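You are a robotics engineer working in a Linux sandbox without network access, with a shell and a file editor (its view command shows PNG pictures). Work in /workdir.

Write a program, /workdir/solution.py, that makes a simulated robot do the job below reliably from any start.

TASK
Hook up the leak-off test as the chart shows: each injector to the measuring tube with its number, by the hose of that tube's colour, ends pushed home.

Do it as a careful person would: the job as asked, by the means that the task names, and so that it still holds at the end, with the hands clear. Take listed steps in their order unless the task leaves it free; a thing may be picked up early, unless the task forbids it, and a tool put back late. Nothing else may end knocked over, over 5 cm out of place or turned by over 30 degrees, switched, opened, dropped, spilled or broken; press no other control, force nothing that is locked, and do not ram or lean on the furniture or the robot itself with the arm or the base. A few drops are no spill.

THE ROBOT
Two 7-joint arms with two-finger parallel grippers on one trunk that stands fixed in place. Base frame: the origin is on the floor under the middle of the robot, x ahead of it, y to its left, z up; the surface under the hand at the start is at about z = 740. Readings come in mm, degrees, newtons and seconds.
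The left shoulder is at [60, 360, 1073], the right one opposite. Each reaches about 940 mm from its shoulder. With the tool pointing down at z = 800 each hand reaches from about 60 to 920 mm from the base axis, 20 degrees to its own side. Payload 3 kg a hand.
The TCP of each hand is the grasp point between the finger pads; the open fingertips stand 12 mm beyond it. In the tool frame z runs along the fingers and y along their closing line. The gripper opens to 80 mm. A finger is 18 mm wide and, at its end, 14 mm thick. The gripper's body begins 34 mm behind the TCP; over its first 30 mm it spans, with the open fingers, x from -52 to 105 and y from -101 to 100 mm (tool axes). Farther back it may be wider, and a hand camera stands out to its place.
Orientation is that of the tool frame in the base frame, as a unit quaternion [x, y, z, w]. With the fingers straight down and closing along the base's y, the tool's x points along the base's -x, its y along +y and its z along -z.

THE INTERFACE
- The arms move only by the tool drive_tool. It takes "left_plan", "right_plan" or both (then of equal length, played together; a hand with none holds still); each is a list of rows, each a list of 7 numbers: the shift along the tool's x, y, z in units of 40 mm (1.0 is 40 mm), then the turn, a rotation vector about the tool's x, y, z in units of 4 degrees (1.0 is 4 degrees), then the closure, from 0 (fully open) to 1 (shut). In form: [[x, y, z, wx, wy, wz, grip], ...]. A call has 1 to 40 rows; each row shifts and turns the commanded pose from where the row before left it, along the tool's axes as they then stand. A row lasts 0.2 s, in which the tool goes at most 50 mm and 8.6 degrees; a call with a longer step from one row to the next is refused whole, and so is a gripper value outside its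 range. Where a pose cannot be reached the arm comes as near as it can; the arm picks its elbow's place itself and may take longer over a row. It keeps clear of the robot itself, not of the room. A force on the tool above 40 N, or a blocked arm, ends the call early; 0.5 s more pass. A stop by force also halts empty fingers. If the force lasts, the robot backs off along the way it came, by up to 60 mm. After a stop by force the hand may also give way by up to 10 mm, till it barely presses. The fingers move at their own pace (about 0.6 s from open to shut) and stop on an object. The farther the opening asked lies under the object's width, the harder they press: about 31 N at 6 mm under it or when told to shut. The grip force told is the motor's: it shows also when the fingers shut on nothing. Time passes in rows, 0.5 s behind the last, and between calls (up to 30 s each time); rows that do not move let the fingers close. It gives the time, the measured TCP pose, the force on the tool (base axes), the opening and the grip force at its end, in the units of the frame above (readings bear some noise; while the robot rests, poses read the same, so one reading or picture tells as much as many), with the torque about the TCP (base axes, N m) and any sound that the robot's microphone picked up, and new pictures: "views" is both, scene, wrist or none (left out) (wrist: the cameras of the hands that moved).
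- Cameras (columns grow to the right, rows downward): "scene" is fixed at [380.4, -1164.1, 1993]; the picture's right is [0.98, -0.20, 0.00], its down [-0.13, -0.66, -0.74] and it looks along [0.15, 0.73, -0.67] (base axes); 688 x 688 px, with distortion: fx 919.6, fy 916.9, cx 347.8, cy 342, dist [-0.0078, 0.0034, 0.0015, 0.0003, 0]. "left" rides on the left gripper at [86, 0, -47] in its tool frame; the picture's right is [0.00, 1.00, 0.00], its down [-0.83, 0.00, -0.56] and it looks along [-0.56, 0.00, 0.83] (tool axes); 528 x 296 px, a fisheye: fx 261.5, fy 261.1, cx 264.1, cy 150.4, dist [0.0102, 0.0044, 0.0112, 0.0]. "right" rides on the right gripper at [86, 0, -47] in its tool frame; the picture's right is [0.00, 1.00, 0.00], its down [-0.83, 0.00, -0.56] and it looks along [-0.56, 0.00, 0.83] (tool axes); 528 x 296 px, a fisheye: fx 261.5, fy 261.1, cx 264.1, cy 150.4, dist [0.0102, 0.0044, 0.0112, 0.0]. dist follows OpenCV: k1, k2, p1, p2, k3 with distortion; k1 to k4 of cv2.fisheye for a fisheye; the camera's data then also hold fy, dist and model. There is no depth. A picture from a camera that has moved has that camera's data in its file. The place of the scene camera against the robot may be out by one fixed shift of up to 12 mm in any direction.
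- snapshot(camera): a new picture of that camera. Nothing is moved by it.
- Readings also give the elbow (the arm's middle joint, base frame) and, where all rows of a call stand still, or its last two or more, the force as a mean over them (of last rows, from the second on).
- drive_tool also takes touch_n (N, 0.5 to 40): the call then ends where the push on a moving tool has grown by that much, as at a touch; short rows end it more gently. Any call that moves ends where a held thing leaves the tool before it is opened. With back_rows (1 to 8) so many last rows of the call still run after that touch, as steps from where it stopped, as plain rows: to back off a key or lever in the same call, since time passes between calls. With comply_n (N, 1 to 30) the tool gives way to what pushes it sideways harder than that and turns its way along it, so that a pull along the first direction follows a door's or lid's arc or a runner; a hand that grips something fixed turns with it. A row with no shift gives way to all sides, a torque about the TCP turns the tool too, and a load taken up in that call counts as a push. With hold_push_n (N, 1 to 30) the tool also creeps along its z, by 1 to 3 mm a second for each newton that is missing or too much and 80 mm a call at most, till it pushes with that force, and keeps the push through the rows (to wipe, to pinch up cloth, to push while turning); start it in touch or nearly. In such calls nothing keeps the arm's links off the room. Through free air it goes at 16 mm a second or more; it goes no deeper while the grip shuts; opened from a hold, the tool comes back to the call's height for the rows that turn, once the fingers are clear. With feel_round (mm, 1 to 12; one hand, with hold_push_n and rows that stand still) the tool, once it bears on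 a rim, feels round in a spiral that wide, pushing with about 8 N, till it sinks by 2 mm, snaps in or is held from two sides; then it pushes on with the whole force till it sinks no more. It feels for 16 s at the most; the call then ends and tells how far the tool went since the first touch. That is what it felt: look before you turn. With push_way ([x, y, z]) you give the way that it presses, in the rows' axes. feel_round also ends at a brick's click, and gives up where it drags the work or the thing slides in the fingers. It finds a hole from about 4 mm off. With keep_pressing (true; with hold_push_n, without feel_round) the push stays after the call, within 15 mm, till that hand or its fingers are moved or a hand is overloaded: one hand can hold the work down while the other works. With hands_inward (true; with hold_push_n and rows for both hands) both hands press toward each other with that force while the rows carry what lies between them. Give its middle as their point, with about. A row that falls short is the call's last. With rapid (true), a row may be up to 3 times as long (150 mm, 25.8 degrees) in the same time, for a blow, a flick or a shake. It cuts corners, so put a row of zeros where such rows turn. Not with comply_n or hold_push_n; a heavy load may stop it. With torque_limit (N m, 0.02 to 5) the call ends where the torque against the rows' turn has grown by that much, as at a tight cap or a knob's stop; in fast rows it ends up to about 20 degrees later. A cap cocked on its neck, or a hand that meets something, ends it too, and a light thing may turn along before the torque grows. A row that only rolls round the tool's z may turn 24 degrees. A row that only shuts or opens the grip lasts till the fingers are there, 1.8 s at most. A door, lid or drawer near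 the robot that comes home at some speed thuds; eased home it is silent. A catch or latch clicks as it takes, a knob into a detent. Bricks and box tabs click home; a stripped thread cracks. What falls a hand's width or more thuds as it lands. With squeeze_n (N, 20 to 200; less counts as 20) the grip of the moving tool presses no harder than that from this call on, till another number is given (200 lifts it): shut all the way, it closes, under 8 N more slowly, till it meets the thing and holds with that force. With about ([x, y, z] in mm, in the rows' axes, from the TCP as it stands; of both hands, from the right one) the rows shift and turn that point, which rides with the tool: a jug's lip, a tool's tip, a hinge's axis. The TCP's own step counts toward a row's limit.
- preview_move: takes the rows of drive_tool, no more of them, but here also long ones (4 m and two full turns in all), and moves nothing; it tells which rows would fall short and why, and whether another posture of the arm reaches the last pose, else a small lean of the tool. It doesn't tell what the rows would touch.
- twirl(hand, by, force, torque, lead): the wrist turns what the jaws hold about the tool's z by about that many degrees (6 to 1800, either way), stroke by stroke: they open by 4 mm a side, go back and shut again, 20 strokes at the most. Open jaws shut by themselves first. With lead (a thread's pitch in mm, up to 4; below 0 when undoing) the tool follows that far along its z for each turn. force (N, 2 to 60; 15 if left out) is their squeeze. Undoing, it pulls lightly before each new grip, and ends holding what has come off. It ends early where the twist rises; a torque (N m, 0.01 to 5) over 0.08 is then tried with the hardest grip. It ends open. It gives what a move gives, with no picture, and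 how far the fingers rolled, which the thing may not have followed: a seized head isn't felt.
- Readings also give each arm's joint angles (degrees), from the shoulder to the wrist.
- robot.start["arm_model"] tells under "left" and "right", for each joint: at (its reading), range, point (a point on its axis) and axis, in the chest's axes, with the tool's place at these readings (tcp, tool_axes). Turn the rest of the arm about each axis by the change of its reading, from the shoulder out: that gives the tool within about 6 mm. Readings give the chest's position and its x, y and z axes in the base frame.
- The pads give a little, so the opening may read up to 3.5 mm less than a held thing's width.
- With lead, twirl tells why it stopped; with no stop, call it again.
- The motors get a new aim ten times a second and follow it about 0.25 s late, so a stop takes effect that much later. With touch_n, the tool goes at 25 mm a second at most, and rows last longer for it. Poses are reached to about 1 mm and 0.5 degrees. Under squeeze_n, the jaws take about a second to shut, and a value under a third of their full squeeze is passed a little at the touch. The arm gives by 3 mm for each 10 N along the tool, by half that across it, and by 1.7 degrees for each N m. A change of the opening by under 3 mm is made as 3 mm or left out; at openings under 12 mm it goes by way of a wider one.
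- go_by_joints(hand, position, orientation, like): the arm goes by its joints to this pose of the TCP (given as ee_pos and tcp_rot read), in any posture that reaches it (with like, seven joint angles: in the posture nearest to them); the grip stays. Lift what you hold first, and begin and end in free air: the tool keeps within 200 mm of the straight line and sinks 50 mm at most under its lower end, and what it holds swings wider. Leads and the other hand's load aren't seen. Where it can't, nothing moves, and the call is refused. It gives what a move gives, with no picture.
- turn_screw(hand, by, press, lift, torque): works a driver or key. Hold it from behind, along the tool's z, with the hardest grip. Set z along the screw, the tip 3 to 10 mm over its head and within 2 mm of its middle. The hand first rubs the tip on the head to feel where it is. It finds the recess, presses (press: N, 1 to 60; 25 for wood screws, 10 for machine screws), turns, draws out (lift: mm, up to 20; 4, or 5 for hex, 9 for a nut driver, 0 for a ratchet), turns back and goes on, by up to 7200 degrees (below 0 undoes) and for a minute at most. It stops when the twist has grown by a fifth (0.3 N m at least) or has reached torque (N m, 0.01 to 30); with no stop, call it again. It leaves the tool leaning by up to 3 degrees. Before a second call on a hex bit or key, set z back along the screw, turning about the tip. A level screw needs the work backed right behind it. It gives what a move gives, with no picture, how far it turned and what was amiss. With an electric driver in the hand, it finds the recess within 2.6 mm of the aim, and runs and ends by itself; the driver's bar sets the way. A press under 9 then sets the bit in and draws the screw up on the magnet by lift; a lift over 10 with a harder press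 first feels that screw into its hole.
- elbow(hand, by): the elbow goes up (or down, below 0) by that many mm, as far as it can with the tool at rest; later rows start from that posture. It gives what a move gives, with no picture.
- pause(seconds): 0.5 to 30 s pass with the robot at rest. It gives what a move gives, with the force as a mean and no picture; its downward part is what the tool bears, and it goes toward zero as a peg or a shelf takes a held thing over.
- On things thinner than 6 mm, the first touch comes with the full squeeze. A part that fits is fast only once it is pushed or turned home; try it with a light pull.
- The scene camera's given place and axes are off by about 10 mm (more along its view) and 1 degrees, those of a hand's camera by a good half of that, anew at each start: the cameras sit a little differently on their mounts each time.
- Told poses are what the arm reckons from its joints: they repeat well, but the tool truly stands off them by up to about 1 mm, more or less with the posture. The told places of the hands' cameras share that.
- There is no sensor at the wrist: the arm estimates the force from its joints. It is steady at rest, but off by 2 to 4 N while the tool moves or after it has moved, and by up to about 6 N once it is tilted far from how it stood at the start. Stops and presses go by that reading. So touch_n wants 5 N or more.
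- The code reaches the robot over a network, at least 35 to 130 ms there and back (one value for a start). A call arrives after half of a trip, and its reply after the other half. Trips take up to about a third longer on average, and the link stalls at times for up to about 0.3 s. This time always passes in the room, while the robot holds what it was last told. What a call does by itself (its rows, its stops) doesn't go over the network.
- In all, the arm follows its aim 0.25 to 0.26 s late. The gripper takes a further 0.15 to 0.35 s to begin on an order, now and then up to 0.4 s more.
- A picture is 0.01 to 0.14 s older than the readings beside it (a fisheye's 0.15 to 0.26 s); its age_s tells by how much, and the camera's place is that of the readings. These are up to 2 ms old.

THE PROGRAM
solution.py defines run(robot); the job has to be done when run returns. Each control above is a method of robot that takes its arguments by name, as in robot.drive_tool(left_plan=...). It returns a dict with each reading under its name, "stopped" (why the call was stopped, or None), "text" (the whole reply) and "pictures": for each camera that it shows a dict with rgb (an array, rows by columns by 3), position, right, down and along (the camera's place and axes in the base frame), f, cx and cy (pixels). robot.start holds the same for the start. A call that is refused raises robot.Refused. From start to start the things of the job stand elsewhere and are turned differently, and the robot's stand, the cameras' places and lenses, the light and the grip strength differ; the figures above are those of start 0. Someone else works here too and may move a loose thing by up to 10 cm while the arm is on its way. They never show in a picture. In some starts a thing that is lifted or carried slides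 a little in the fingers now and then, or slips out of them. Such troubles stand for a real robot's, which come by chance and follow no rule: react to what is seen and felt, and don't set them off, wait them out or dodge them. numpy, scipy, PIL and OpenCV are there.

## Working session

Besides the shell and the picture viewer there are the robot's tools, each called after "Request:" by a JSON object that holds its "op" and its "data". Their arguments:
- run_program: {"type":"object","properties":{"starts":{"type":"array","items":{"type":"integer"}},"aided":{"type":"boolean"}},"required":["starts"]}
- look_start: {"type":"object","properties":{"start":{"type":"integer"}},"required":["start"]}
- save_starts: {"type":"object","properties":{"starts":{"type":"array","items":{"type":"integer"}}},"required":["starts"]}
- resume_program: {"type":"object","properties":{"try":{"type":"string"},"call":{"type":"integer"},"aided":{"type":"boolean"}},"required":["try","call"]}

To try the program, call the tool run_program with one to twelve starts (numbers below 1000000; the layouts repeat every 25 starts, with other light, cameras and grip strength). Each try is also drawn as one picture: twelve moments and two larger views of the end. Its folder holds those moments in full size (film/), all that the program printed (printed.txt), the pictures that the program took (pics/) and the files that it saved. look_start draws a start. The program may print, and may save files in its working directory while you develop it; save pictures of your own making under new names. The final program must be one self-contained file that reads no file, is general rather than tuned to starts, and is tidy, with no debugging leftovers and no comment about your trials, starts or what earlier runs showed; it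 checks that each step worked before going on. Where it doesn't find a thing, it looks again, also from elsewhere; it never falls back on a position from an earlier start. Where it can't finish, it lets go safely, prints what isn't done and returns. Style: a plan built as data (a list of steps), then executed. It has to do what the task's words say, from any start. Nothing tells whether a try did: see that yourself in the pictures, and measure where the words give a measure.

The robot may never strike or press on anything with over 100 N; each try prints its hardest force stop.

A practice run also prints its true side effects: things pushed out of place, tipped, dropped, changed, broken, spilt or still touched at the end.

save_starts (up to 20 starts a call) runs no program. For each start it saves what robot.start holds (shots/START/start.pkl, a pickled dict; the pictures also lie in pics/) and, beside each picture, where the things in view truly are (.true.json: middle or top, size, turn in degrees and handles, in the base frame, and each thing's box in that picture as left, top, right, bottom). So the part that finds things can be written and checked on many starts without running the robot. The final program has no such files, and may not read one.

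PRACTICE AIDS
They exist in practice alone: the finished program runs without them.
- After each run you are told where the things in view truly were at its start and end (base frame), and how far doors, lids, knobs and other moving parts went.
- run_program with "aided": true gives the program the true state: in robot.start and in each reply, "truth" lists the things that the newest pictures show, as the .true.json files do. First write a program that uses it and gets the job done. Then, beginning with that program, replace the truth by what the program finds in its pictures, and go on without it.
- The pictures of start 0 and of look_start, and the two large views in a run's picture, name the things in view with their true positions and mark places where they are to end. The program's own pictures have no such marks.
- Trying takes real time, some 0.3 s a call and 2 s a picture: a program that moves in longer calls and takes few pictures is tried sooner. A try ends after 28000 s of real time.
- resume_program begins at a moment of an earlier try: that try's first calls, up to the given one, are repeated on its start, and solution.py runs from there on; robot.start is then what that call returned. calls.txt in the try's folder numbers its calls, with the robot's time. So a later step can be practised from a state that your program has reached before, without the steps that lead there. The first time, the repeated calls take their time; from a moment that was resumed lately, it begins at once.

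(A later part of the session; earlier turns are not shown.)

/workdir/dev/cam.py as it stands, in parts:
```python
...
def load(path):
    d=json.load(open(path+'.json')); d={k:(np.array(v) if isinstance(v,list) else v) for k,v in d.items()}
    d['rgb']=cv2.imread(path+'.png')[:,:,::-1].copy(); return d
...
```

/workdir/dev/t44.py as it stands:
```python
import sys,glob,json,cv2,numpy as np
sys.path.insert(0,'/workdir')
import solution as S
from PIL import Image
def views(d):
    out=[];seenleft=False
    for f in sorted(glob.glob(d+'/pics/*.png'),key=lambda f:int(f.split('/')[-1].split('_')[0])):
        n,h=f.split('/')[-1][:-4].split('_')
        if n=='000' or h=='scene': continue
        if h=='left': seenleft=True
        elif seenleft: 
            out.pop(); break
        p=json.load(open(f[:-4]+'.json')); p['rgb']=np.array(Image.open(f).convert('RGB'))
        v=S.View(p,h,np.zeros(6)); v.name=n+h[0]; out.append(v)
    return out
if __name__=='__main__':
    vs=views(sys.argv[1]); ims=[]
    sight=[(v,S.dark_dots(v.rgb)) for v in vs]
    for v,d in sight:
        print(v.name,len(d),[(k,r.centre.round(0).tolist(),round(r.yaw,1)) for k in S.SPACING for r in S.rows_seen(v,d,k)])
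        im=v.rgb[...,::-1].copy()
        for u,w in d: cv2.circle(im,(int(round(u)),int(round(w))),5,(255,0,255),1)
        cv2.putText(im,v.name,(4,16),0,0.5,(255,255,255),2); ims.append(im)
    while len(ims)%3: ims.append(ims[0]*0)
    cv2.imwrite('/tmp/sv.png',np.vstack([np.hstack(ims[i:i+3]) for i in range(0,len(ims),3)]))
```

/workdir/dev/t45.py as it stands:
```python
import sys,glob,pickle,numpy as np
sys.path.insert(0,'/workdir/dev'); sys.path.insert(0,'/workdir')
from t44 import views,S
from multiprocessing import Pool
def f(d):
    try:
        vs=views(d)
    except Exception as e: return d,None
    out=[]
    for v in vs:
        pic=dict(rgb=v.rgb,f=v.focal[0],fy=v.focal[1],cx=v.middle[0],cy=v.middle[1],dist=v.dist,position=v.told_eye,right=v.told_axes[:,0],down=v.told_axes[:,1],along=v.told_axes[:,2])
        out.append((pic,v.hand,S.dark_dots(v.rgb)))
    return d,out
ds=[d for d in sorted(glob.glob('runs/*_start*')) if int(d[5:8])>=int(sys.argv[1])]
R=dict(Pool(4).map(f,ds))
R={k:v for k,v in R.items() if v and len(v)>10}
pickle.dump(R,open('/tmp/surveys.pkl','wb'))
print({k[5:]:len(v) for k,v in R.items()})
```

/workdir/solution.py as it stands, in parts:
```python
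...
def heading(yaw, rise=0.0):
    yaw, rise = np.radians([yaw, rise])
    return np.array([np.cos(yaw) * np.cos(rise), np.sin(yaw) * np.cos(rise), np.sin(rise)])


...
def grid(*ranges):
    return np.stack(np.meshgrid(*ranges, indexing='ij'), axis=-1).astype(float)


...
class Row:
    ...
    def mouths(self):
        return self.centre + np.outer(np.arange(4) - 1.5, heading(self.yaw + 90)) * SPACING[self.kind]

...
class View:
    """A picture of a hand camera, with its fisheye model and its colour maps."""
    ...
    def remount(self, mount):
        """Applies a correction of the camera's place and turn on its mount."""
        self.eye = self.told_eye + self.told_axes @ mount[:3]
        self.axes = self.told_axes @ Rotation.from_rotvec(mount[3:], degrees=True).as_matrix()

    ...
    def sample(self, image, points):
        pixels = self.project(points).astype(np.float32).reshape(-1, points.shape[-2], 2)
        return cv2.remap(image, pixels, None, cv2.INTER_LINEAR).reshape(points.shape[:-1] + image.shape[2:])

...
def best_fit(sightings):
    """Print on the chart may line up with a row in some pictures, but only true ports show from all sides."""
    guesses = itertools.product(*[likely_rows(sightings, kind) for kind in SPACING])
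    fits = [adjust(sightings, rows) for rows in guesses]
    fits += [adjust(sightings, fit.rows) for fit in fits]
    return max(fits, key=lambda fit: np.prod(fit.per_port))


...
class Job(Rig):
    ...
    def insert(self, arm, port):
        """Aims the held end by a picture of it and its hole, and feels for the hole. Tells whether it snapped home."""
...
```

Request:
{"op": "run_program", "data": {"starts": [203,1003,2003,1006,1011,1008,1017,1005,1019,1022]}}

```text
start 203: the program ran to its end; ended at 732 s after 513 calls; force stops 0; side effects: none; picture: runs/031_start203/film.png
truly, at the start (base frame, mm): red hose middle [550.0, -240.0, 743.0]; red hose end middle [561.0, -89.0, 747.0], turned 6.0 degrees; red hose end middle [610.0, -101.0, 747.0], turned 158.0 degrees; blue hose middle [713.0, 69.0, 743.0]; blue hose end middle [681.0, -70.0, 747.0], turned 148.0 degrees; blue hose end middle [729.0, -86.0, 747.0], turned 142.0 degrees; yellow hose middle [502.0, 200.0, 733.0]; yellow hose end middle [554.0, 58.0, 747.0], turned -146.0 degrees; yellow hose end middle [597.0, 85.0, 747.0], turned -148.0 degrees; green hose middle [656.0, -329.0, 743.0]; green hose end middle [678.0, -180.0, 747.0], turned 152.0 degrees; green hose end middle [725.0, -195.0, 747.0], turned -10.0 degrees
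truly, at the end (base frame, mm): red hose middle [742.0, -95.0, 822.0]; red hose end middle [801.0, -53.0, 879.0], turned 35.0 degrees; red hose end middle [780.0, -167.0, 875.0], turned 88.0 degrees; blue hose middle [711.0, -68.0, 839.0]; blue hose end middle [799.0, 12.0, 879.0], turned -143.0 degrees; blue hose end middle [780.0, -209.0, 875.0], turned -90.0 degrees; yellow hose middle [746.0, -82.0, 858.0]; yellow hose end middle [780.0, -251.0, 875.0], turned -91.0 degrees; yellow hose end middle [800.0, 77.0, 879.0], turned -161.0 degrees; green hose middle [758.0, -76.0, 897.0]; green hose end middle [781.0, -293.0, 875.0], turned -91.0 degrees; green hose end middle [801.0, 141.0, 879.0], turned -145.0 degrees

start 1003: the program ran to its end; ended at 743 s after 519 calls; force stops 0; side effects: none; picture: runs/031_start1003/film.png
truly, at the start (base frame, mm): red hose middle [550.0, -240.0, 743.0]; red hose end middle [561.0, -89.0, 747.0], turned 6.0 degrees; red hose end middle [610.0, -101.0, 747.0], turned 158.0 degrees; blue hose middle [713.0, 69.0, 743.0]; blue hose end middle [681.0, -70.0, 747.0], turned 148.0 degrees; blue hose end middle [729.0, -86.0, 747.0], turned 142.0 degrees; yellow hose middle [502.0, 200.0, 733.0]; yellow hose end middle [554.0, 58.0, 747.0], turned -146.0 degrees; yellow hose end middle [597.0, 85.0, 747.0], turned -148.0 degrees; green hose middle [656.0, -329.0, 743.0]; green hose end middle [678.0, -180.0, 747.0], turned 152.0 degrees; green hose end middle [725.0, -195.0, 747.0], turned -10.0 degrees
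truly, at the end (base frame, mm): red hose middle [739.0, -93.0, 823.0]; red hose end middle [800.0, -53.0, 878.0], turned 35.0 degrees; red hose end middle [780.0, -167.0, 874.0], turned 87.0 degrees; blue hose middle [725.0, -86.0, 826.0]; blue hose end middle [800.0, 12.0, 879.0], turned -142.0 degrees; blue hose end middle [780.0, -209.0, 875.0], turned -90.0 degrees; yellow hose middle [734.0, -79.0, 844.0]; yellow hose end middle [781.0, -251.0, 875.0], turned -90.0 degrees; yellow hose end middle [800.0, 78.0, 878.0], turned 179.0 degrees; green hose middle [749.0, -70.0, 887.0]; green hose end middle [800.0, 142.0, 878.0], turned 35.0 degrees; green hose end middle [780.0, -292.0, 875.0], turned 89.0 degrees

start 2003: the program ran to its end; ended at 722 s after 499 calls; force stops 0; side effects: none; picture: runs/031_start2003/film.png
truly, at the start (base frame, mm): red hose middle [550.0, -240.0, 743.0]; red hose end middle [561.0, -89.0, 747.0], turned 6.0 degrees; red hose end middle [610.0, -101.0, 747.0], turned 158.0 degrees; blue hose middle [713.0, 69.0, 743.0]; blue hose end middle [681.0, -70.0, 747.0], turned 148.0 degrees; blue hose end middle [729.0, -86.0, 747.0], turned 142.0 degrees; yellow hose middle [502.0, 200.0, 733.0]; yellow hose end middle [554.0, 58.0, 747.0], turned -146.0 degrees; yellow hose end middle [597.0, 85.0, 747.0], turned -148.0 degrees; green hose middle [656.0, -329.0, 743.0]; green hose end middle [678.0, -180.0, 747.0], turned 152.0 degrees; green hose end middle [725.0, -195.0, 747.0], turned -10.0 degrees
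truly, at the end (base frame, mm): red hose middle [739.0, -95.0, 824.0]; red hose end middle [800.0, -52.0, 879.0], turned 35.0 degrees; red hose end middle [780.0, -167.0, 875.0], turned 89.0 degrees; blue hose middle [722.0, -84.0, 826.0]; blue hose end middle [800.0, 12.0, 879.0], turned -142.0 degrees; blue hose end middle [780.0, -209.0, 875.0], turned -90.0 degrees; yellow hose middle [741.0, -83.0, 859.0]; yellow hose end middle [780.0, -251.0, 875.0], turned -91.0 degrees; yellow hose end middle [800.0, 77.0, 879.0], turned -165.0 degrees; green hose middle [748.0, -69.0, 887.0]; green hose end middle [800.0, 143.0, 878.0], turned 35.0 degrees; green hose end middle [781.0, -292.0, 875.0], turned 89.0 degrees

start 1006: the program ran to its end; ended at 749 s after 505 calls; force stops 0; side effects: none; picture: runs/031_start1006/film.png
truly, at the start (base frame, mm): red hose middle [658.0, -336.0, 744.0]; red hose end middle [557.0, -220.0, 747.0], turned 38.0 degrees; red hose end middle [619.0, -189.0, 747.0], turned -34.0 degrees; blue hose middle [727.0, 256.0, 743.0]; blue hose end middle [661.0, 126.0, 747.0], turned 143.0 degrees; blue hose end middle [706.0, 104.0, 747.0], turned 130.0 degrees; yellow hose middle [488.0, 195.0, 722.0]; yellow hose end middle [533.0, 53.0, 747.0], turned -149.0 degrees; yellow hose end middle [576.0, 81.0, 747.0], turned -147.0 degrees; green hose middle [662.0, -215.0, 743.0]; green hose end middle [660.0, -63.0, 747.0], turned 160.0 degrees; green hose end middle [709.0, -73.0, 747.0], turned 17.0 degrees
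truly, at the end (base frame, mm): red hose middle [735.0, -105.0, 822.0]; red hose end middle [780.0, -167.0, 874.0], turned -92.0 degrees; red hose end middle [800.0, -53.0, 879.0], turned -145.0 degrees; blue hose middle [734.0, -85.0, 829.0]; blue hose end middle [801.0, 12.0, 879.0], turned 15.0 degrees; blue hose end middle [780.0, -209.0, 875.0], turned 89.0 degrees; yellow hose middle [737.0, -81.0, 845.0]; yellow hose end middle [780.0, -251.0, 875.0], turned -90.0 degrees; yellow hose end middle [799.0, 78.0, 879.0], turned 168.0 degrees; green hose middle [760.0, -79.0, 905.0]; green hose end middle [801.0, 142.0, 879.0], turned -144.0 degrees; green hose end middle [779.0, -292.0, 875.0], turned -92.0 degrees

start 1011: the program ran to its end; ended at 760 s after 508 calls; force stops 0; side effects: none; picture: runs/031_start1011/film.png
truly, at the start (base frame, mm): red hose middle [639.0, -302.0, 743.0]; red hose end middle [548.0, -179.0, 747.0], turned 137.0 degrees; red hose end middle [593.0, -161.0, 747.0], turned 174.0 degrees; blue hose middle [713.0, 175.0, 743.0]; blue hose end middle [669.0, 39.0, 747.0], turned 10.0 degrees; blue hose end middle [715.0, 20.0, 747.0], turned 134.0 degrees; yellow hose middle [645.0, 47.0, 743.0]; yellow hose end middle [645.0, -79.0, 747.0], turned 9.0 degrees; yellow hose end middle [691.0, -99.0, 747.0], turned 152.0 degrees; green hose middle [703.0, -318.0, 745.0]; green hose end middle [691.0, -168.0, 747.0], turned 175.0 degrees; green hose end middle [741.0, -172.0, 747.0], turned 169.0 degrees
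truly, at the end (base frame, mm): red hose middle [728.0, -103.0, 823.0]; red hose end middle [780.0, -167.0, 874.0], turned -92.0 degrees; red hose end middle [800.0, -53.0, 879.0], turned -145.0 degrees; blue hose middle [721.0, -80.0, 863.0]; blue hose end middle [800.0, 12.0, 879.0], turned 44.0 degrees; blue hose end middle [780.0, -209.0, 874.0], turned 89.0 degrees; yellow hose middle [716.0, -58.0, 876.0]; yellow hose end middle [800.0, 77.0, 878.0], turned -166.0 degrees; yellow hose end middle [780.0, -251.0, 875.0], turned -93.0 degrees; green hose middle [752.0, -70.0, 886.0]; green hose end middle [800.0, 142.0, 879.0], turned 35.0 degrees; green hose end middle [780.0, -292.0, 875.0], turned 89.0 degrees
Setback: the dangling yellow end points the wrong way

start 1008: the program ran to its end; ended at 691 s after 475 calls; force stops 0; side effects: none; picture: runs/031_start1008/film.png
truly, at the start (base frame, mm): red hose middle [507.0, -246.0, 743.0]; red hose end middle [511.0, -95.0, 747.0], turned 12.0 degrees; red hose end middle [558.0, -105.0, 747.0], turned 160.0 degrees; blue hose middle [674.0, 319.0, 744.0]; blue hose end middle [629.0, 185.0, 747.0], turned 145.0 degrees; blue hose end middle [674.0, 163.0, 747.0], turned 136.0 degrees; yellow hose middle [597.0, 212.0, 743.0]; yellow hose end middle [509.0, 89.0, 747.0], turned 114.0 degrees; yellow hose end middle [554.0, 67.0, 747.0], turned 148.0 degrees; green hose middle [559.0, -238.0, 745.0]; green hose end middle [646.0, -109.0, 747.0], turned -39.0 degrees; green hose end middle [658.0, -136.0, 747.0], turned -32.0 degrees; hose chart middle [966.0, -88.0, 873.0], turned -76.0 degrees
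truly, at the end (base frame, mm): red hose middle [685.0, -2.0, 823.0]; red hose end middle [729.0, -67.0, 874.0], turned -91.0 degrees; red hose end middle [750.0, 47.0, 879.0], turned -146.0 degrees; blue hose middle [724.0, 12.0, 864.0]; blue hose end middle [750.0, 112.0, 880.0], turned 149.0 degrees; blue hose end middle [730.0, -109.0, 875.0], turned 90.0 degrees; yellow hose middle [689.0, 14.0, 842.0]; yellow hose end middle [750.0, 177.0, 878.0], turned 22.0 degrees; yellow hose end middle [730.0, -151.0, 875.0], turned 89.0 degrees; green hose middle [707.0, 26.0, 890.0]; green hose end middle [730.0, -192.0, 875.0], turned -92.0 degrees; green hose end middle [750.0, 243.0, 880.0], turned -143.0 degrees

start 1017: the program ran to its end; ended at 718 s after 489 calls; force stops 0; side effects: none; picture: runs/031_start1017/film.png
truly, at the start (base frame, mm): red hose middle [482.0, -202.0, 743.0]; red hose end middle [511.0, -54.0, 747.0], turned -19.0 degrees; red hose end middle [558.0, -71.0, 747.0], turned -19.0 degrees; blue hose middle [549.0, 293.0, 744.0]; blue hose end middle [541.0, 132.0, 747.0], turned -157.0 degrees; blue hose end middle [638.0, 170.0, 747.0], turned 114.0 degrees; yellow hose middle [565.0, 172.0, 743.0]; yellow hose end middle [633.0, 37.0, 747.0], turned -158.0 degrees; yellow hose end middle [674.0, 65.0, 747.0], turned -156.0 degrees; green hose middle [706.0, -281.0, 743.0]; green hose end middle [646.0, -148.0, 747.0], turned -161.0 degrees; green hose end middle [691.0, -127.0, 747.0], turned 31.0 degrees
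truly, at the end (base frame, mm): red hose middle [687.0, 5.0, 821.0]; red hose end middle [750.0, 47.0, 879.0], turned 35.0 degrees; red hose end middle [730.0, -67.0, 874.0], turned 87.0 degrees; blue hose middle [683.0, 15.0, 828.0]; blue hose end middle [730.0, -109.0, 875.0], turned -91.0 degrees; blue hose end middle [750.0, 112.0, 879.0], turned 178.0 degrees; yellow hose middle [687.0, 24.0, 844.0]; yellow hose end middle [730.0, -151.0, 875.0], turned -91.0 degrees; yellow hose end middle [750.0, 178.0, 878.0], turned -178.0 degrees; green hose middle [702.0, 25.0, 885.0]; green hose end middle [729.0, -192.0, 875.0], turned -92.0 degrees; green hose end middle [751.0, 242.0, 879.0], turned -146.0 degrees

start 1005: the program ran to its end; ended at 827 s after 625 calls; force stops 0; side effects: none; picture: runs/031_start1005/film.png
truly, at the start (base frame, mm): red hose middle [626.0, -123.0, 743.0]; red hose end middle [646.0, 23.0, 747.0], turned 18.0 degrees; red hose end middle [695.0, 14.0, 747.0], turned 163.0 degrees; blue hose middle [747.0, 346.0, 743.0]; blue hose end middle [690.0, 219.0, 747.0], turned 119.0 degrees; blue hose end middle [716.0, 192.0, 747.0], turned 167.0 degrees; yellow hose middle [657.0, 243.0, 743.0]; yellow hose end middle [582.0, 111.0, 747.0], turned 9.0 degrees; yellow hose end middle [632.0, 95.0, 747.0], turned 158.0 degrees; green hose middle [750.0, -256.0, 743.0]; green hose end middle [672.0, -127.0, 747.0], turned -169.0 degrees; green hose end middle [718.0, -108.0, 747.0], turned 23.0 degrees
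truly, at the end (base frame, mm): red hose middle [737.0, 1.0, 822.0]; red hose end middle [800.0, 47.0, 879.0], turned 35.0 degrees; red hose end middle [780.0, -67.0, 875.0], turned 88.0 degrees; blue hose middle [747.0, 346.0, 743.0]; blue hose end middle [690.0, 219.0, 747.0], turned 119.0 degrees; blue hose end middle [716.0, 192.0, 747.0], turned 167.0 degrees; yellow hose middle [738.0, 13.0, 846.0]; yellow hose end middle [800.0, 178.0, 879.0], turned 30.0 degrees; yellow hose end middle [781.0, -151.0, 875.0], turned 89.0 degrees; green hose middle [756.0, 26.0, 881.0]; green hose end middle [780.0, -192.0, 875.0], turned -93.0 degrees; green hose end middle [800.0, 243.0, 879.0], turned -146.0 degrees
Setback: the end did not snap into tube 1
Setback: no part of the blue hose lies open to a grip
Setback: no part of the blue hose lies open to a grip
Setback: no part of the blue hose lies open to a grip
Setback: no part of the blue hose lies open to a grip
Setback: no part of the blue hose lies open to a grip
Setback: no part of the blue hose lies open to a grip
Setback: no part of the blue hose lies open to a grip
Setback: no part of the blue hose lies open to a grip
Setback: no part of the blue hose lies open to a grip
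Setback: no part of the blue hose lies open to a grip
Setback: no part of the blue hose lies open to a grip
Setback: no part of the blue hose lies open to a grip
Setback: no part of the blue hose lies open to a grip
Setback: no part of the blue hose lies open to a grip
Not done: blue hose to tube 2
Not done: blue hose to injector 2

start 1019: the program ran to its end; ended at 688 s after 485 calls; force stops 0; side effects: none; picture: runs/031_start1019/film.png
truly, at the start (base frame, mm): red hose middle [491.0, -80.0, 723.0]; red hose end middle [533.0, 63.0, 747.0], turned -31.0 degrees; red hose end middle [577.0, 35.0, 747.0], turned -32.0 degrees; blue hose middle [713.0, 350.0, 743.0]; blue hose end middle [669.0, 216.0, 747.0], turned 139.0 degrees; blue hose end middle [714.0, 195.0, 747.0], turned 131.0 degrees; yellow hose middle [608.0, 257.0, 743.0]; yellow hose end middle [600.0, 106.0, 747.0], turned 147.0 degrees; yellow hose end middle [649.0, 112.0, 747.0], turned -180.0 degrees; green hose middle [640.0, -132.0, 743.0]; green hose end middle [685.0, 12.0, 747.0], turned 143.0 degrees; green hose end middle [729.0, -10.0, 747.0], turned -18.0 degrees
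truly, at the end (base frame, mm): red hose middle [739.0, 106.0, 823.0]; red hose end middle [800.0, 147.0, 879.0], turned 23.0 degrees; red hose end middle [781.0, 33.0, 875.0], turned 89.0 degrees; blue hose middle [719.0, 124.0, 832.0]; blue hose end middle [800.0, 212.0, 878.0], turned -142.0 degrees; blue hose end middle [780.0, -9.0, 875.0], turned -90.0 degrees; yellow hose middle [732.0, 119.0, 852.0]; yellow hose end middle [800.0, 277.0, 878.0], turned 11.0 degrees; yellow hose end middle [780.0, -51.0, 875.0], turned 90.0 degrees; green hose middle [754.0, 125.0, 897.0]; green hose end middle [779.0, -92.0, 875.0], turned -92.0 degrees; green hose end middle [800.0, 342.0, 878.0], turned -145.0 degrees

start 1022: the program ran to its end; ended at 814 s after 537 calls; force stops 0; side effects: none; picture: runs/031_start1022/film.png
truly, at the start (base frame, mm): red hose middle [621.0, -33.0, 743.0]; red hose end middle [567.0, 108.0, 747.0], turned 32.0 degrees; red hose end middle [616.0, 118.0, 747.0], turned -177.0 degrees; blue hose middle [628.0, 395.0, 745.0]; blue hose end middle [687.0, 258.0, 747.0], turned -149.0 degrees; blue hose end middle [717.0, 274.0, 747.0], turned -147.0 degrees; yellow hose middle [622.0, 410.0, 745.0]; yellow hose end middle [553.0, 274.0, 747.0], turned -18.0 degrees; yellow hose end middle [593.0, 264.0, 747.0], turned 178.0 degrees; green hose middle [749.0, -107.0, 743.0]; green hose end middle [692.0, 19.0, 747.0], turned -152.0 degrees; green hose end middle [734.0, 47.0, 747.0], turned 39.0 degrees
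truly, at the end (base frame, mm): red hose middle [743.0, 111.0, 827.0]; red hose end middle [781.0, 33.0, 875.0], turned 91.0 degrees; red hose end middle [800.0, 147.0, 878.0], turned 42.0 degrees; blue hose middle [737.0, 116.0, 844.0]; blue hose end middle [800.0, 212.0, 879.0], turned 44.0 degrees; blue hose end middle [779.0, -9.0, 875.0], turned 89.0 degrees; yellow hose middle [731.0, 124.0, 845.0]; yellow hose end middle [781.0, -51.0, 875.0], turned -91.0 degrees; yellow hose end middle [800.0, 278.0, 878.0], turned 94.0 degrees; green hose middle [752.0, 127.0, 891.0]; green hose end middle [780.0, -92.0, 876.0], turned -93.0 degrees; green hose end middle [800.0, 342.0, 878.0], turned -147.0 degrees
Setback: the dangling yellow end was missed
```

```bash
cd /workdir && cp -r src src_031 && python3 - <<'P'
import glob,cv2,numpy as np,json,sys
sys.path.insert(0,'/workdir')
import solution as S
from PIL import Image
d='runs/031_start1005'
fs=sorted(glob.glob(d+'/pics/*left.png'),key=lambda f:int(f.split('/')[-1].split('_')[0]))
print([f.split('/')[-1][:3] for f in fs])
sel=[f for f in fs if 225<int(f.split('/')[-1][:3])<260][:4]
rows=[]
for f in sel:
    p=json.load(open(f[:-4]+'.json')); p['rgb']=np.array(Image.open(f).convert('RGB'))
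    v=S.View(p,'left',np.zeros(6)); print(f,p['position'])
    g=lambda a:np.repeat((a*255).astype(np.uint8)[...,None],3,2)
    rows.append(np.hstack([v.rgb[...,::-1],g(v.paint['blue']),g(v.paint['wood'])]))
cv2.imwrite('/tmp/b.png',np.vstack(rows))
P
```

```text
['000', '024', '026', '029', '031', '034', '036', '039', '041', '044', '068', '070', '072', '074', '078', '080', '082', '085', '087', '095', '223', '241', '244', '247', '250', '253', '257', '260', '263', '266', '269', '272', '276', '279', '282', '285', '288', '291', '295', '298', '301', '304', '307', '310', '314', '317', '320', '323', '326', '329', '332', '336', '339', '342', '345', '348', '351', '354', '358', '361', '364', '367', '370', '373', '376', '381', '384', '387', '390', '394', '397', '400', '403', '408', '411', '414', '417', '421', '433', '437', '439', '441', '490', '492', '494', '496', '498', '500', '502', '505', '507', '509', '511', '513', '521', '538', '560', '563', '583', '585', '587', '589', '592', '594', '596', '598', '600', '606', '657', '672']
runs/031_start1005/pics/241_left.png [552.0, 236.1, 1028.8]
runs/031_start1005/pics/244_left.png [597.8, 236.3, 1076.5]
runs/031_start1005/pics/247_left.png [647.1, 236.2, 1076.5]
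runs/031_start1005/pics/250_left.png [524.9, 336.4, 1065.7]
```

View /tmp/b.png

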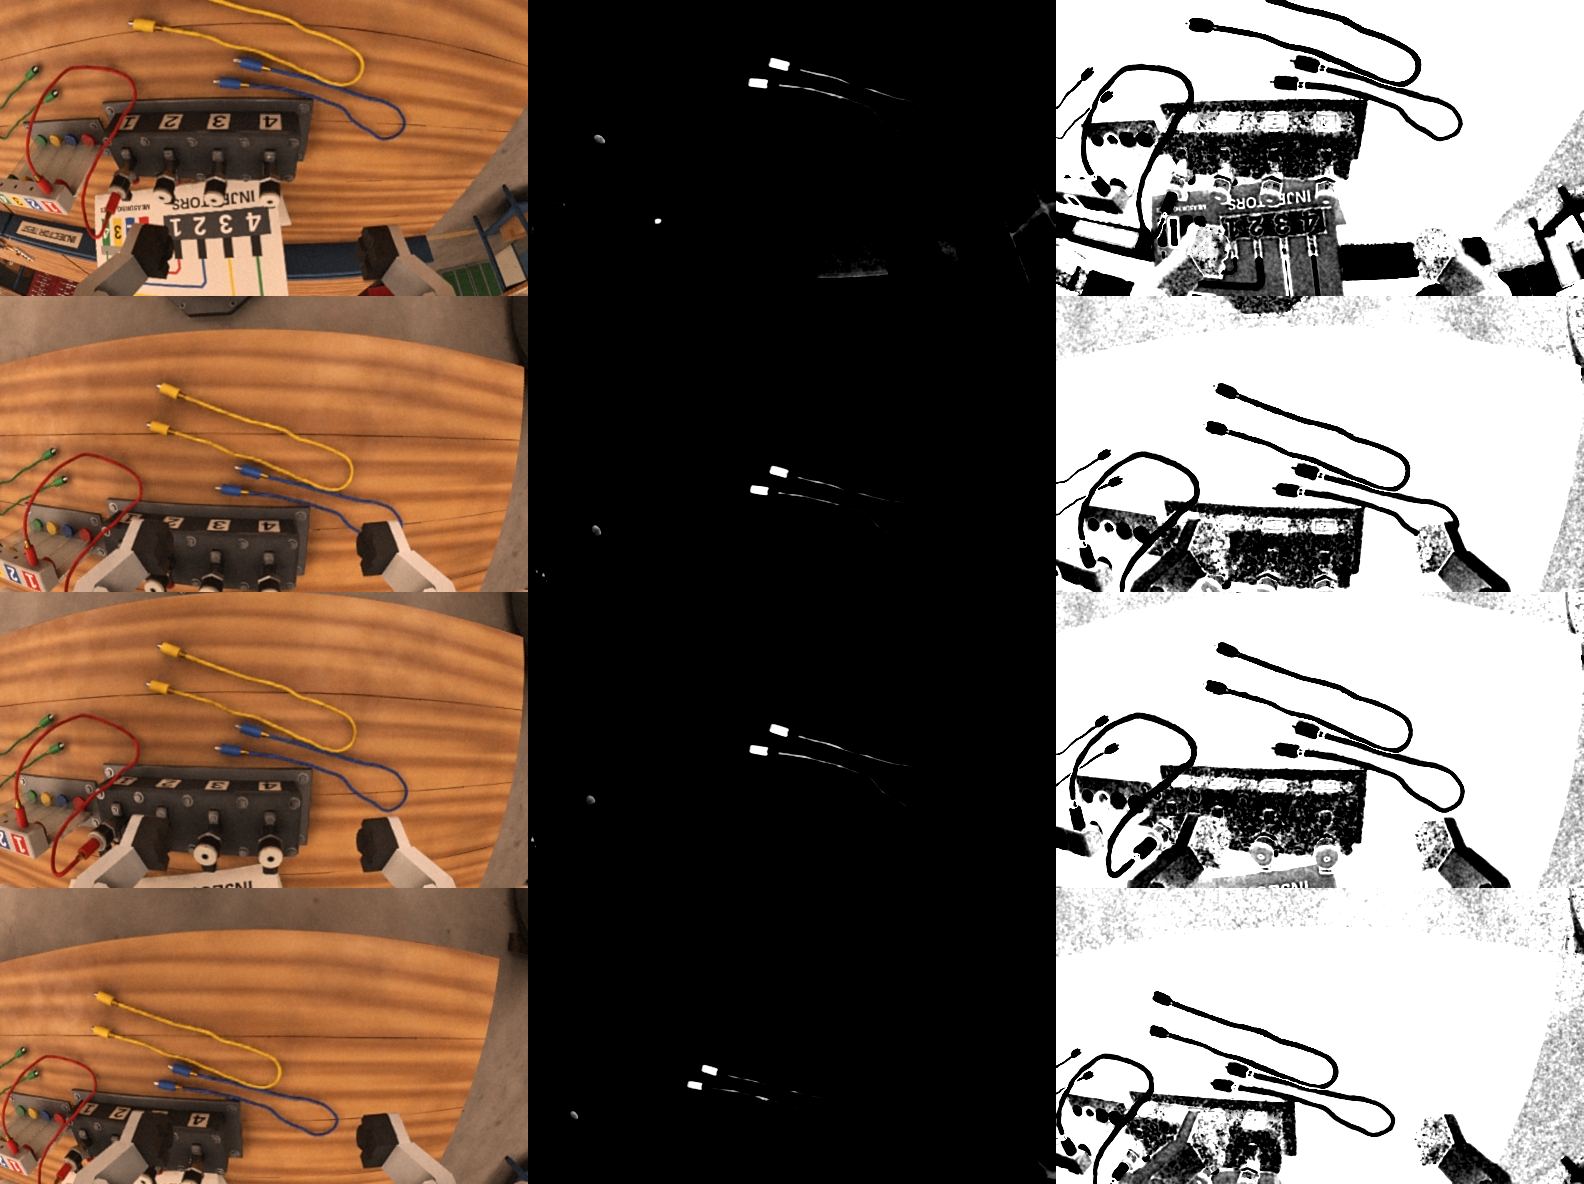

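```bash
cd /workdir && export OMP_NUM_THREADS=1 && python3 dev/t45.py 28 >/dev/null && cat > dev/t50.py <<'P'
import sys,glob,pickle,numpy as np,json
sys.path.insert(0,'/workdir')
import solution as S
R=pickle.load(open('/tmp/surveys.pkl','rb'))
fits={}
ring=np.array([S.heading(a) for a in range(0,360,30)])*6
A=[]
for d,L in R.items():
    sg=[(S.View(p,h,np.zeros(6)),dots) for p,h,dots in L]
    f=S.best_fit(sg); vs=[v for v,_ in sg]; fits[d]=([(r.kind,r.centre,r.yaw) for r in f.rows],f.mounts)
    for v in vs: v.remount(f.mounts[v.hand])
    s=d[5:].ljust(14)
    mid=np.mean([r.centre for r in f.rows],0)
    bench=S.grid(np.arange(mid[0]-230,mid[0]-80,10),np.arange(mid[1]-300,mid[1]+300,10),[740]).reshape(-1,3)
    for h in('left','right'):
        row=[]
        for pts in((f.rows[1].mouths[:,None]+ring).reshape(-1,3),bench):
            c=np.vstack([v.sample(v.smooth,pts) for v in vs if v.hand==h]); c=c[c.min(1)>5]
            m=np.median(np.log(c[:,[0,2]]/c[:,1:2]),0); row+=[*m,np.median(c[:,1])]
            s+=' %5.2f %5.2f %3d '%(*m,np.median(c[:,1]))
        s+=' |'; A.append(row)
    print(s)
A=np.array(A); print(A.mean(0).round(3),A.std(0).round(3),(A[:,3:5]-A[:,:2]).std(0).round(3))
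pickle.dump(fits,open('/tmp/fits.pkl','wb'))
P
python3 dev/t50.py
```

```text
028_start112    0.02 -0.07 206   0.28 -0.41 129  |  0.03 -0.07 206   0.29 -0.44 129  |
028_start114    0.02 -0.07 231   0.24 -0.42 145  |  0.00 -0.08 196   0.24 -0.46 127  |
028_start115    0.04 -0.07 191   0.30 -0.41 101  |  0.03 -0.06 168   0.29 -0.42  94  |
028_start117    0.03 -0.04 218   0.27 -0.36 132  |  0.03 -0.05 190   0.28 -0.39 122  |
028_start118   -0.01 -0.02 184   0.25 -0.33  99  | -0.01 -0.03 171   0.26 -0.38 100  |
028_start119    0.02 -0.07 195   0.26 -0.41 117  |  0.04 -0.09 187   0.30 -0.46 113  |
028_start120    0.11 -0.10 181   0.40 -0.45 100  |  0.05 -0.09 185   0.33 -0.46 104  |
028_start123    0.04 -0.11 182   0.32 -0.43 100  |  0.04 -0.12 146   0.34 -0.49  89  |
028_start124    0.02 -0.07 182   0.29 -0.39  98  |  0.01 -0.06 181   0.30 -0.43 101  |
028_start126    0.00 -0.01 190   0.26 -0.32 115  |  0.01 -0.05 200   0.27 -0.38 120  |
029_start200    0.02 -0.03 213   0.27 -0.37 123  |  0.02 -0.05 209   0.28 -0.40 125  |
029_start202    0.01 -0.08 227   0.28 -0.44 132  |  0.07 -0.11 194   0.33 -0.47 120  |
029_start203    0.01 -0.03 222   0.24 -0.34 130  |  0.01 -0.04 205   0.25 -0.39 124  |
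029_start204   -0.01 -0.05 211   0.25 -0.39 113  | -0.00 -0.09 169   0.26 -0.44 102  |
029_start205    0.03 -0.06 206   0.29 -0.40 117  |  0.03 -0.08 198   0.31 -0.45 117  |
029_start206   -0.01 -0.04 215   0.25 -0.37 123  |  0.04 -0.08 199   0.30 -0.45 109  |
029_start207    0.00  0.00 256   0.25 -0.30 153  |  0.02 -0.03 182   0.28 -0.37 115  |
029_start208    0.04 -0.07 184   0.30 -0.43 105  | -0.02 -0.05 214   0.24 -0.42 124  |
030_start309    0.03 -0.12 196   0.29 -0.47 113  |  0.03 -0.12 194   0.31 -0.50 109  |
030_start310   -0.03 -0.02 206   0.22 -0.35 109  | -0.02 -0.02 199   0.21 -0.35 121  |
030_start311    0.02 -0.05 206   0.25 -0.35 123  |  0.01 -0.04 195   0.27 -0.41 114  |
030_start313    0.03 -0.07 194   0.28 -0.40 116  | -0.00 -0.06 193   0.26 -0.41 115  |
030_start316    0.04 -0.09 208   0.29 -0.43 118  |  0.04 -0.08 197   0.31 -0.44 115  |
030_start321    0.03 -0.07 229   0.27 -0.41 147  | -0.00 -0.09 212   0.24 -0.47 141  |
030_start322    0.05 -0.09 189   0.33 -0.43 109  |  0.04 -0.11 215   0.32 -0.48 127  |
031_start1003   0.03 -0.07 220   0.28 -0.40 135  |  0.04 -0.07 220   0.29 -0.45 134  |
031_start1005   0.18 -0.18 193   0.49 -0.54 106  |  0.06 -0.12 205   0.36 -0.50 118  |
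031_start1006   0.05 -0.10 207   0.32 -0.42 113  |  0.03 -0.09 185   0.31 -0.47 102  |
031_start1008  -0.02 -0.03 203   0.24 -0.36 111  |  0.09 -0.11 175   0.36 -0.47 103  |
031_start1011   0.02 -0.07 224   0.24 -0.41 139  |  0.02 -0.09 205   0.27 -0.48 125  |
031_start1017  -0.01 -0.02 208   0.23 -0.34 137  | -0.02  0.00 187   0.23 -0.34 118  |
031_start1019   0.00 -0.05 224   0.21 -0.38 148  |  0.03 -0.10 211   0.28 -0.49 129  |
031_start1022   0.02 -0.08 180   0.29 -0.42 101  | -0.02 -0.07 166   0.26 -0.43  97  |
031_start2003   0.01 -0.01 203   0.23 -0.31 128  | -0.01 -0.05 189   0.23 -0.40 119  |
031_start203    0.01 -0.03 224   0.24 -0.34 130  |  0.01 -0.04 205   0.25 -0.39 124  |
[ 2.30000e-02 -6.60000e-02  1.99943e+02  2.81000e-01 -4.12000e-01
  1.18531e+02] [ 0.031  0.033 17.958  0.045  0.051 13.88 ] [0.019 0.024]
```

Request:
{"op": "save_starts", "data": {"starts": [3000,3001,3002,3003,3004,3005,3006,3007,3008,3009,3010,3011,3012,3013,3014,3015,3016,3017,3018,1005]}}

```text
shots/3000: start.pkl, pics/000_scene.true.json, pics/000_right.true.json, pics/000_left.true.json
shots/3001: start.pkl, pics/000_scene.true.json, pics/000_right.true.json, pics/000_left.true.json
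shots/3002: start.pkl, pics/000_scene.true.json, pics/000_right.true.json, pics/000_left.true.json
shots/3003: start.pkl, pics/000_scene.true.json, pics/000_right.true.json, pics/000_left.true.json
shots/3004: start.pkl, pics/000_scene.true.json, pics/000_right.true.json, pics/000_left.true.json
shots/3005: start.pkl, pics/000_scene.true.json, pics/000_right.true.json, pics/000_left.true.json
shots/3006: start.pkl, pics/000_scene.true.json, pics/000_right.true.json, pics/000_left.true.json
shots/3007: start.pkl, pics/000_scene.true.json, pics/000_right.true.json, pics/000_left.true.json
shots/3008: start.pkl, pics/000_scene.true.json, pics/000_right.true.json, pics/000_left.true.json
shots/3009: start.pkl, pics/000_scene.true.json, pics/000_right.true.json, pics/000_left.true.json
shots/3010: start.pkl, pics/000_scene.true.json, pics/000_right.true.json, pics/000_left.true.json
shots/3011: start.pkl, pics/000_scene.true.json, pics/000_right.true.json, pics/000_left.true.json
shots/3012: start.pkl, pics/000_scene.true.json, pics/000_right.true.json, pics/000_left.true.json
shots/3013: start.pkl, pics/000_scene.true.json, pics/000_right.true.json, pics/000_left.true.json
shots/3014: start.pkl, pics/000_scene.true.json, pics/000_right.true.json, pics/000_left.true.json
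shots/3015: start.pkl, pics/000_scene.true.json, pics/000_right.true.json, pics/000_left.true.json
shots/3016: start.pkl, pics/000_scene.true.json, pics/000_right.true.json, pics/000_left.true.json
shots/3017: start.pkl, pics/000_scene.true.json, pics/000_right.true.json, pics/000_left.true.json
shots/3018: start.pkl, pics/000_scene.true.json, pics/000_right.true.json, pics/000_left.true.json
shots/1005: start.pkl, pics/000_scene.true.json, pics/000_right.true.json, pics/000_left.true.json
```

```bash
cd /workdir && python3 - <<'P'
import glob,cv2,numpy as np
for d in ('runs/031_start1005','runs/028_start120'):
    fs=sorted(glob.glob(d+'/pics/*left.png'),key=lambda f:int(f.split('/')[-1].split('_')[0]))
    fs=[f for f in fs if not(d[-4:]=='1005' and 250<int(f.split('/')[-1][:3])<420)]
    ims=[cv2.resize(cv2.imread(f),None,fx=.5,fy=.5,interpolation=cv2.INTER_AREA) for f in fs[::max(1,len(fs)//24)][:24]]
    cv2.imwrite('/tmp/c.png',np.vstack([np.hstack(ims[i:i+6]) for i in range(0,24,6)])); break
P
```

```text
(no output)
```

View /tmp/c.png

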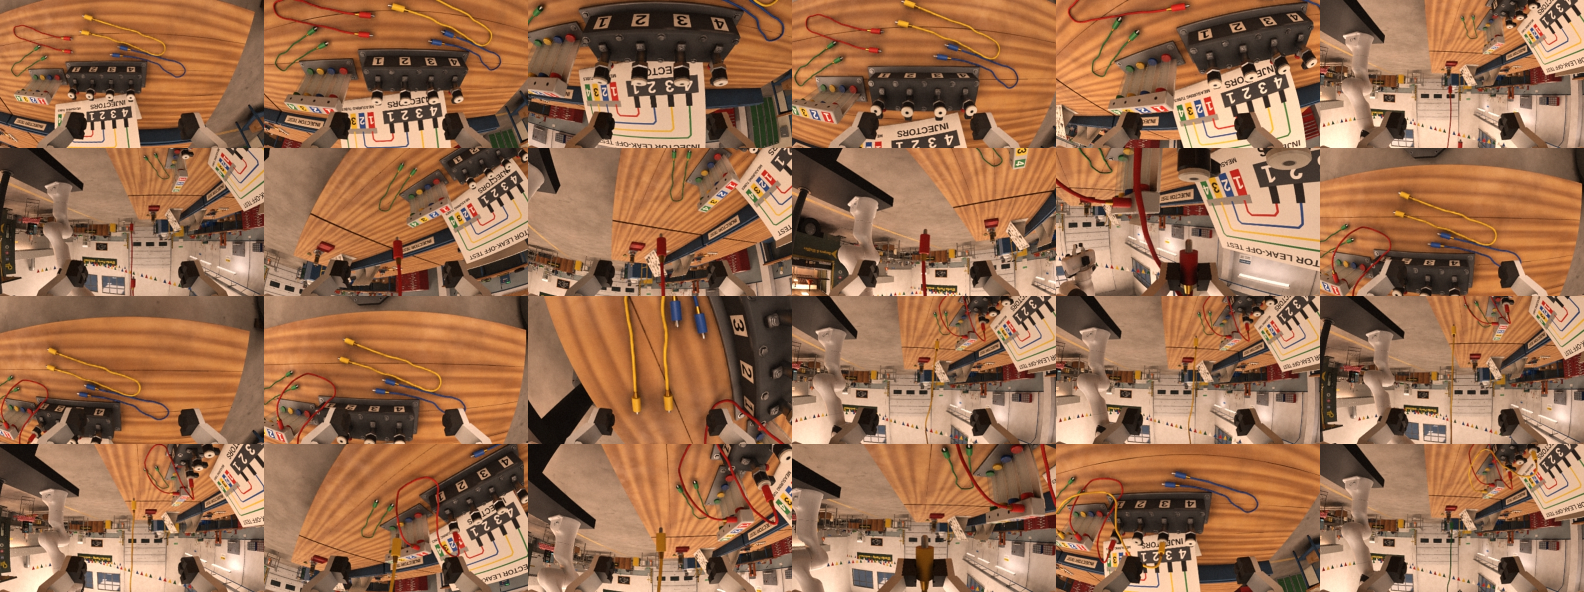

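```bash
cd /workdir && cat > dev/t51.py <<'P'
import sys,glob,pickle,numpy as np,json,cv2
sys.path.insert(0,'/workdir')
import solution as S
from PIL import Image
rows={}
for f in glob.glob('shots/*/pics/000_*t.png')+glob.glob('runs/0[23]*/pics/000_*t.png'):
    n=f.split('/')[1].split('start')[-1]; h=f.split('_')[-1][:-4]
    p=json.load(open(f[:-4]+'.json')); p['rgb']=np.array(Image.open(f).convert('RGB'))
    a=p['rgb'].astype(np.float32); sm=cv2.GaussianBlur(a,(0,0),1)+4
    c=sm[40:120,150:380].reshape(-1,3); m=np.median(np.log(c[:,[0,2]]/c[:,1:2]),0)
    g=a.mean(2); noise=np.median(abs(cv2.Laplacian(a[...,2]-a[...,1],-1))[40:120,150:380])
    gr=lambda im:np.hypot(cv2.Sobel(im,-1,1,0,ksize=1),cv2.Sobel(im,-1,0,1,ksize=1))
    sharp=np.percentile(gr(g),99)/np.percentile(gr(cv2.GaussianBlur(g,(0,0),2)),99)
    rows[n+h[0]]=(*m,np.median(c[:,1]),noise,sharp,(a.min(2)>250).mean()*100)
K=list(rows); A=np.array([rows[k] for k in K]); print(len(K))
for i,name in enumerate('red blue bright noise sharp clip'.split()):
    o=np.argsort(A[:,i]); print(name,'med %.2f sd %.3f'%(np.median(A[:,i]),A[:,i].std()),[(K[j],round(float(A[j,i]),2)) for j in (*o[:4],*o[-5:])])
P
python3 dev/t51.py
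```

```text
156
red med 0.27 sd 0.044 [('1022l', 0.1), ('1019r', 0.11), ('3009r', 0.19), ('3016r', 0.2), ('11l', 0.36), ('1008r', 0.36), ('1005r', 0.37), ('120l', 0.4), ('1005l', 0.49)]
blue med -0.43 sd 0.049 [('1005l', -0.59), ('3017r', -0.52), ('3013r', -0.52), ('3013l', -0.52), ('3003r', -0.34), ('207l', -0.34), ('6l', -0.33), ('1019r', -0.18), ('1022l', -0.16)]
bright med 121.76 sd 18.412 [('9r', 67.86), ('1022l', 69.36), ('3018l', 83.02), ('21l', 85.85), ('1l', 158.11), ('207l', 161.5), ('3009r', 169.52), ('114l', 170.59), ('1019l', 174.75)]
noise med 2.00 sd 0.572 [('3r', 2.0), ('3001r', 2.0), ('3005r', 2.0), ('3005l', 2.0), ('3004l', 4.0), ('20l', 4.0), ('2l', 4.0), ('112l', 4.0), ('310l', 4.0)]
sharp med 2.67 sd 0.366 [('126r', 1.95), ('22r', 1.97), ('24r', 2.0), ('1011l', 2.02), ('3003r', 3.35), ('1006l', 3.36), ('3015l', 3.38), ('15r', 3.39), ('17l', 3.64)]
clip med 0.00 sd 0.402 [('3l', 0.0), ('3r', 0.0), ('3001l', 0.0), ('3001r', 0.0), ('18r', 0.07), ('203l', 0.1), ('202l', 1.68), ('3009r', 2.78), ('207l', 3.89)]
```

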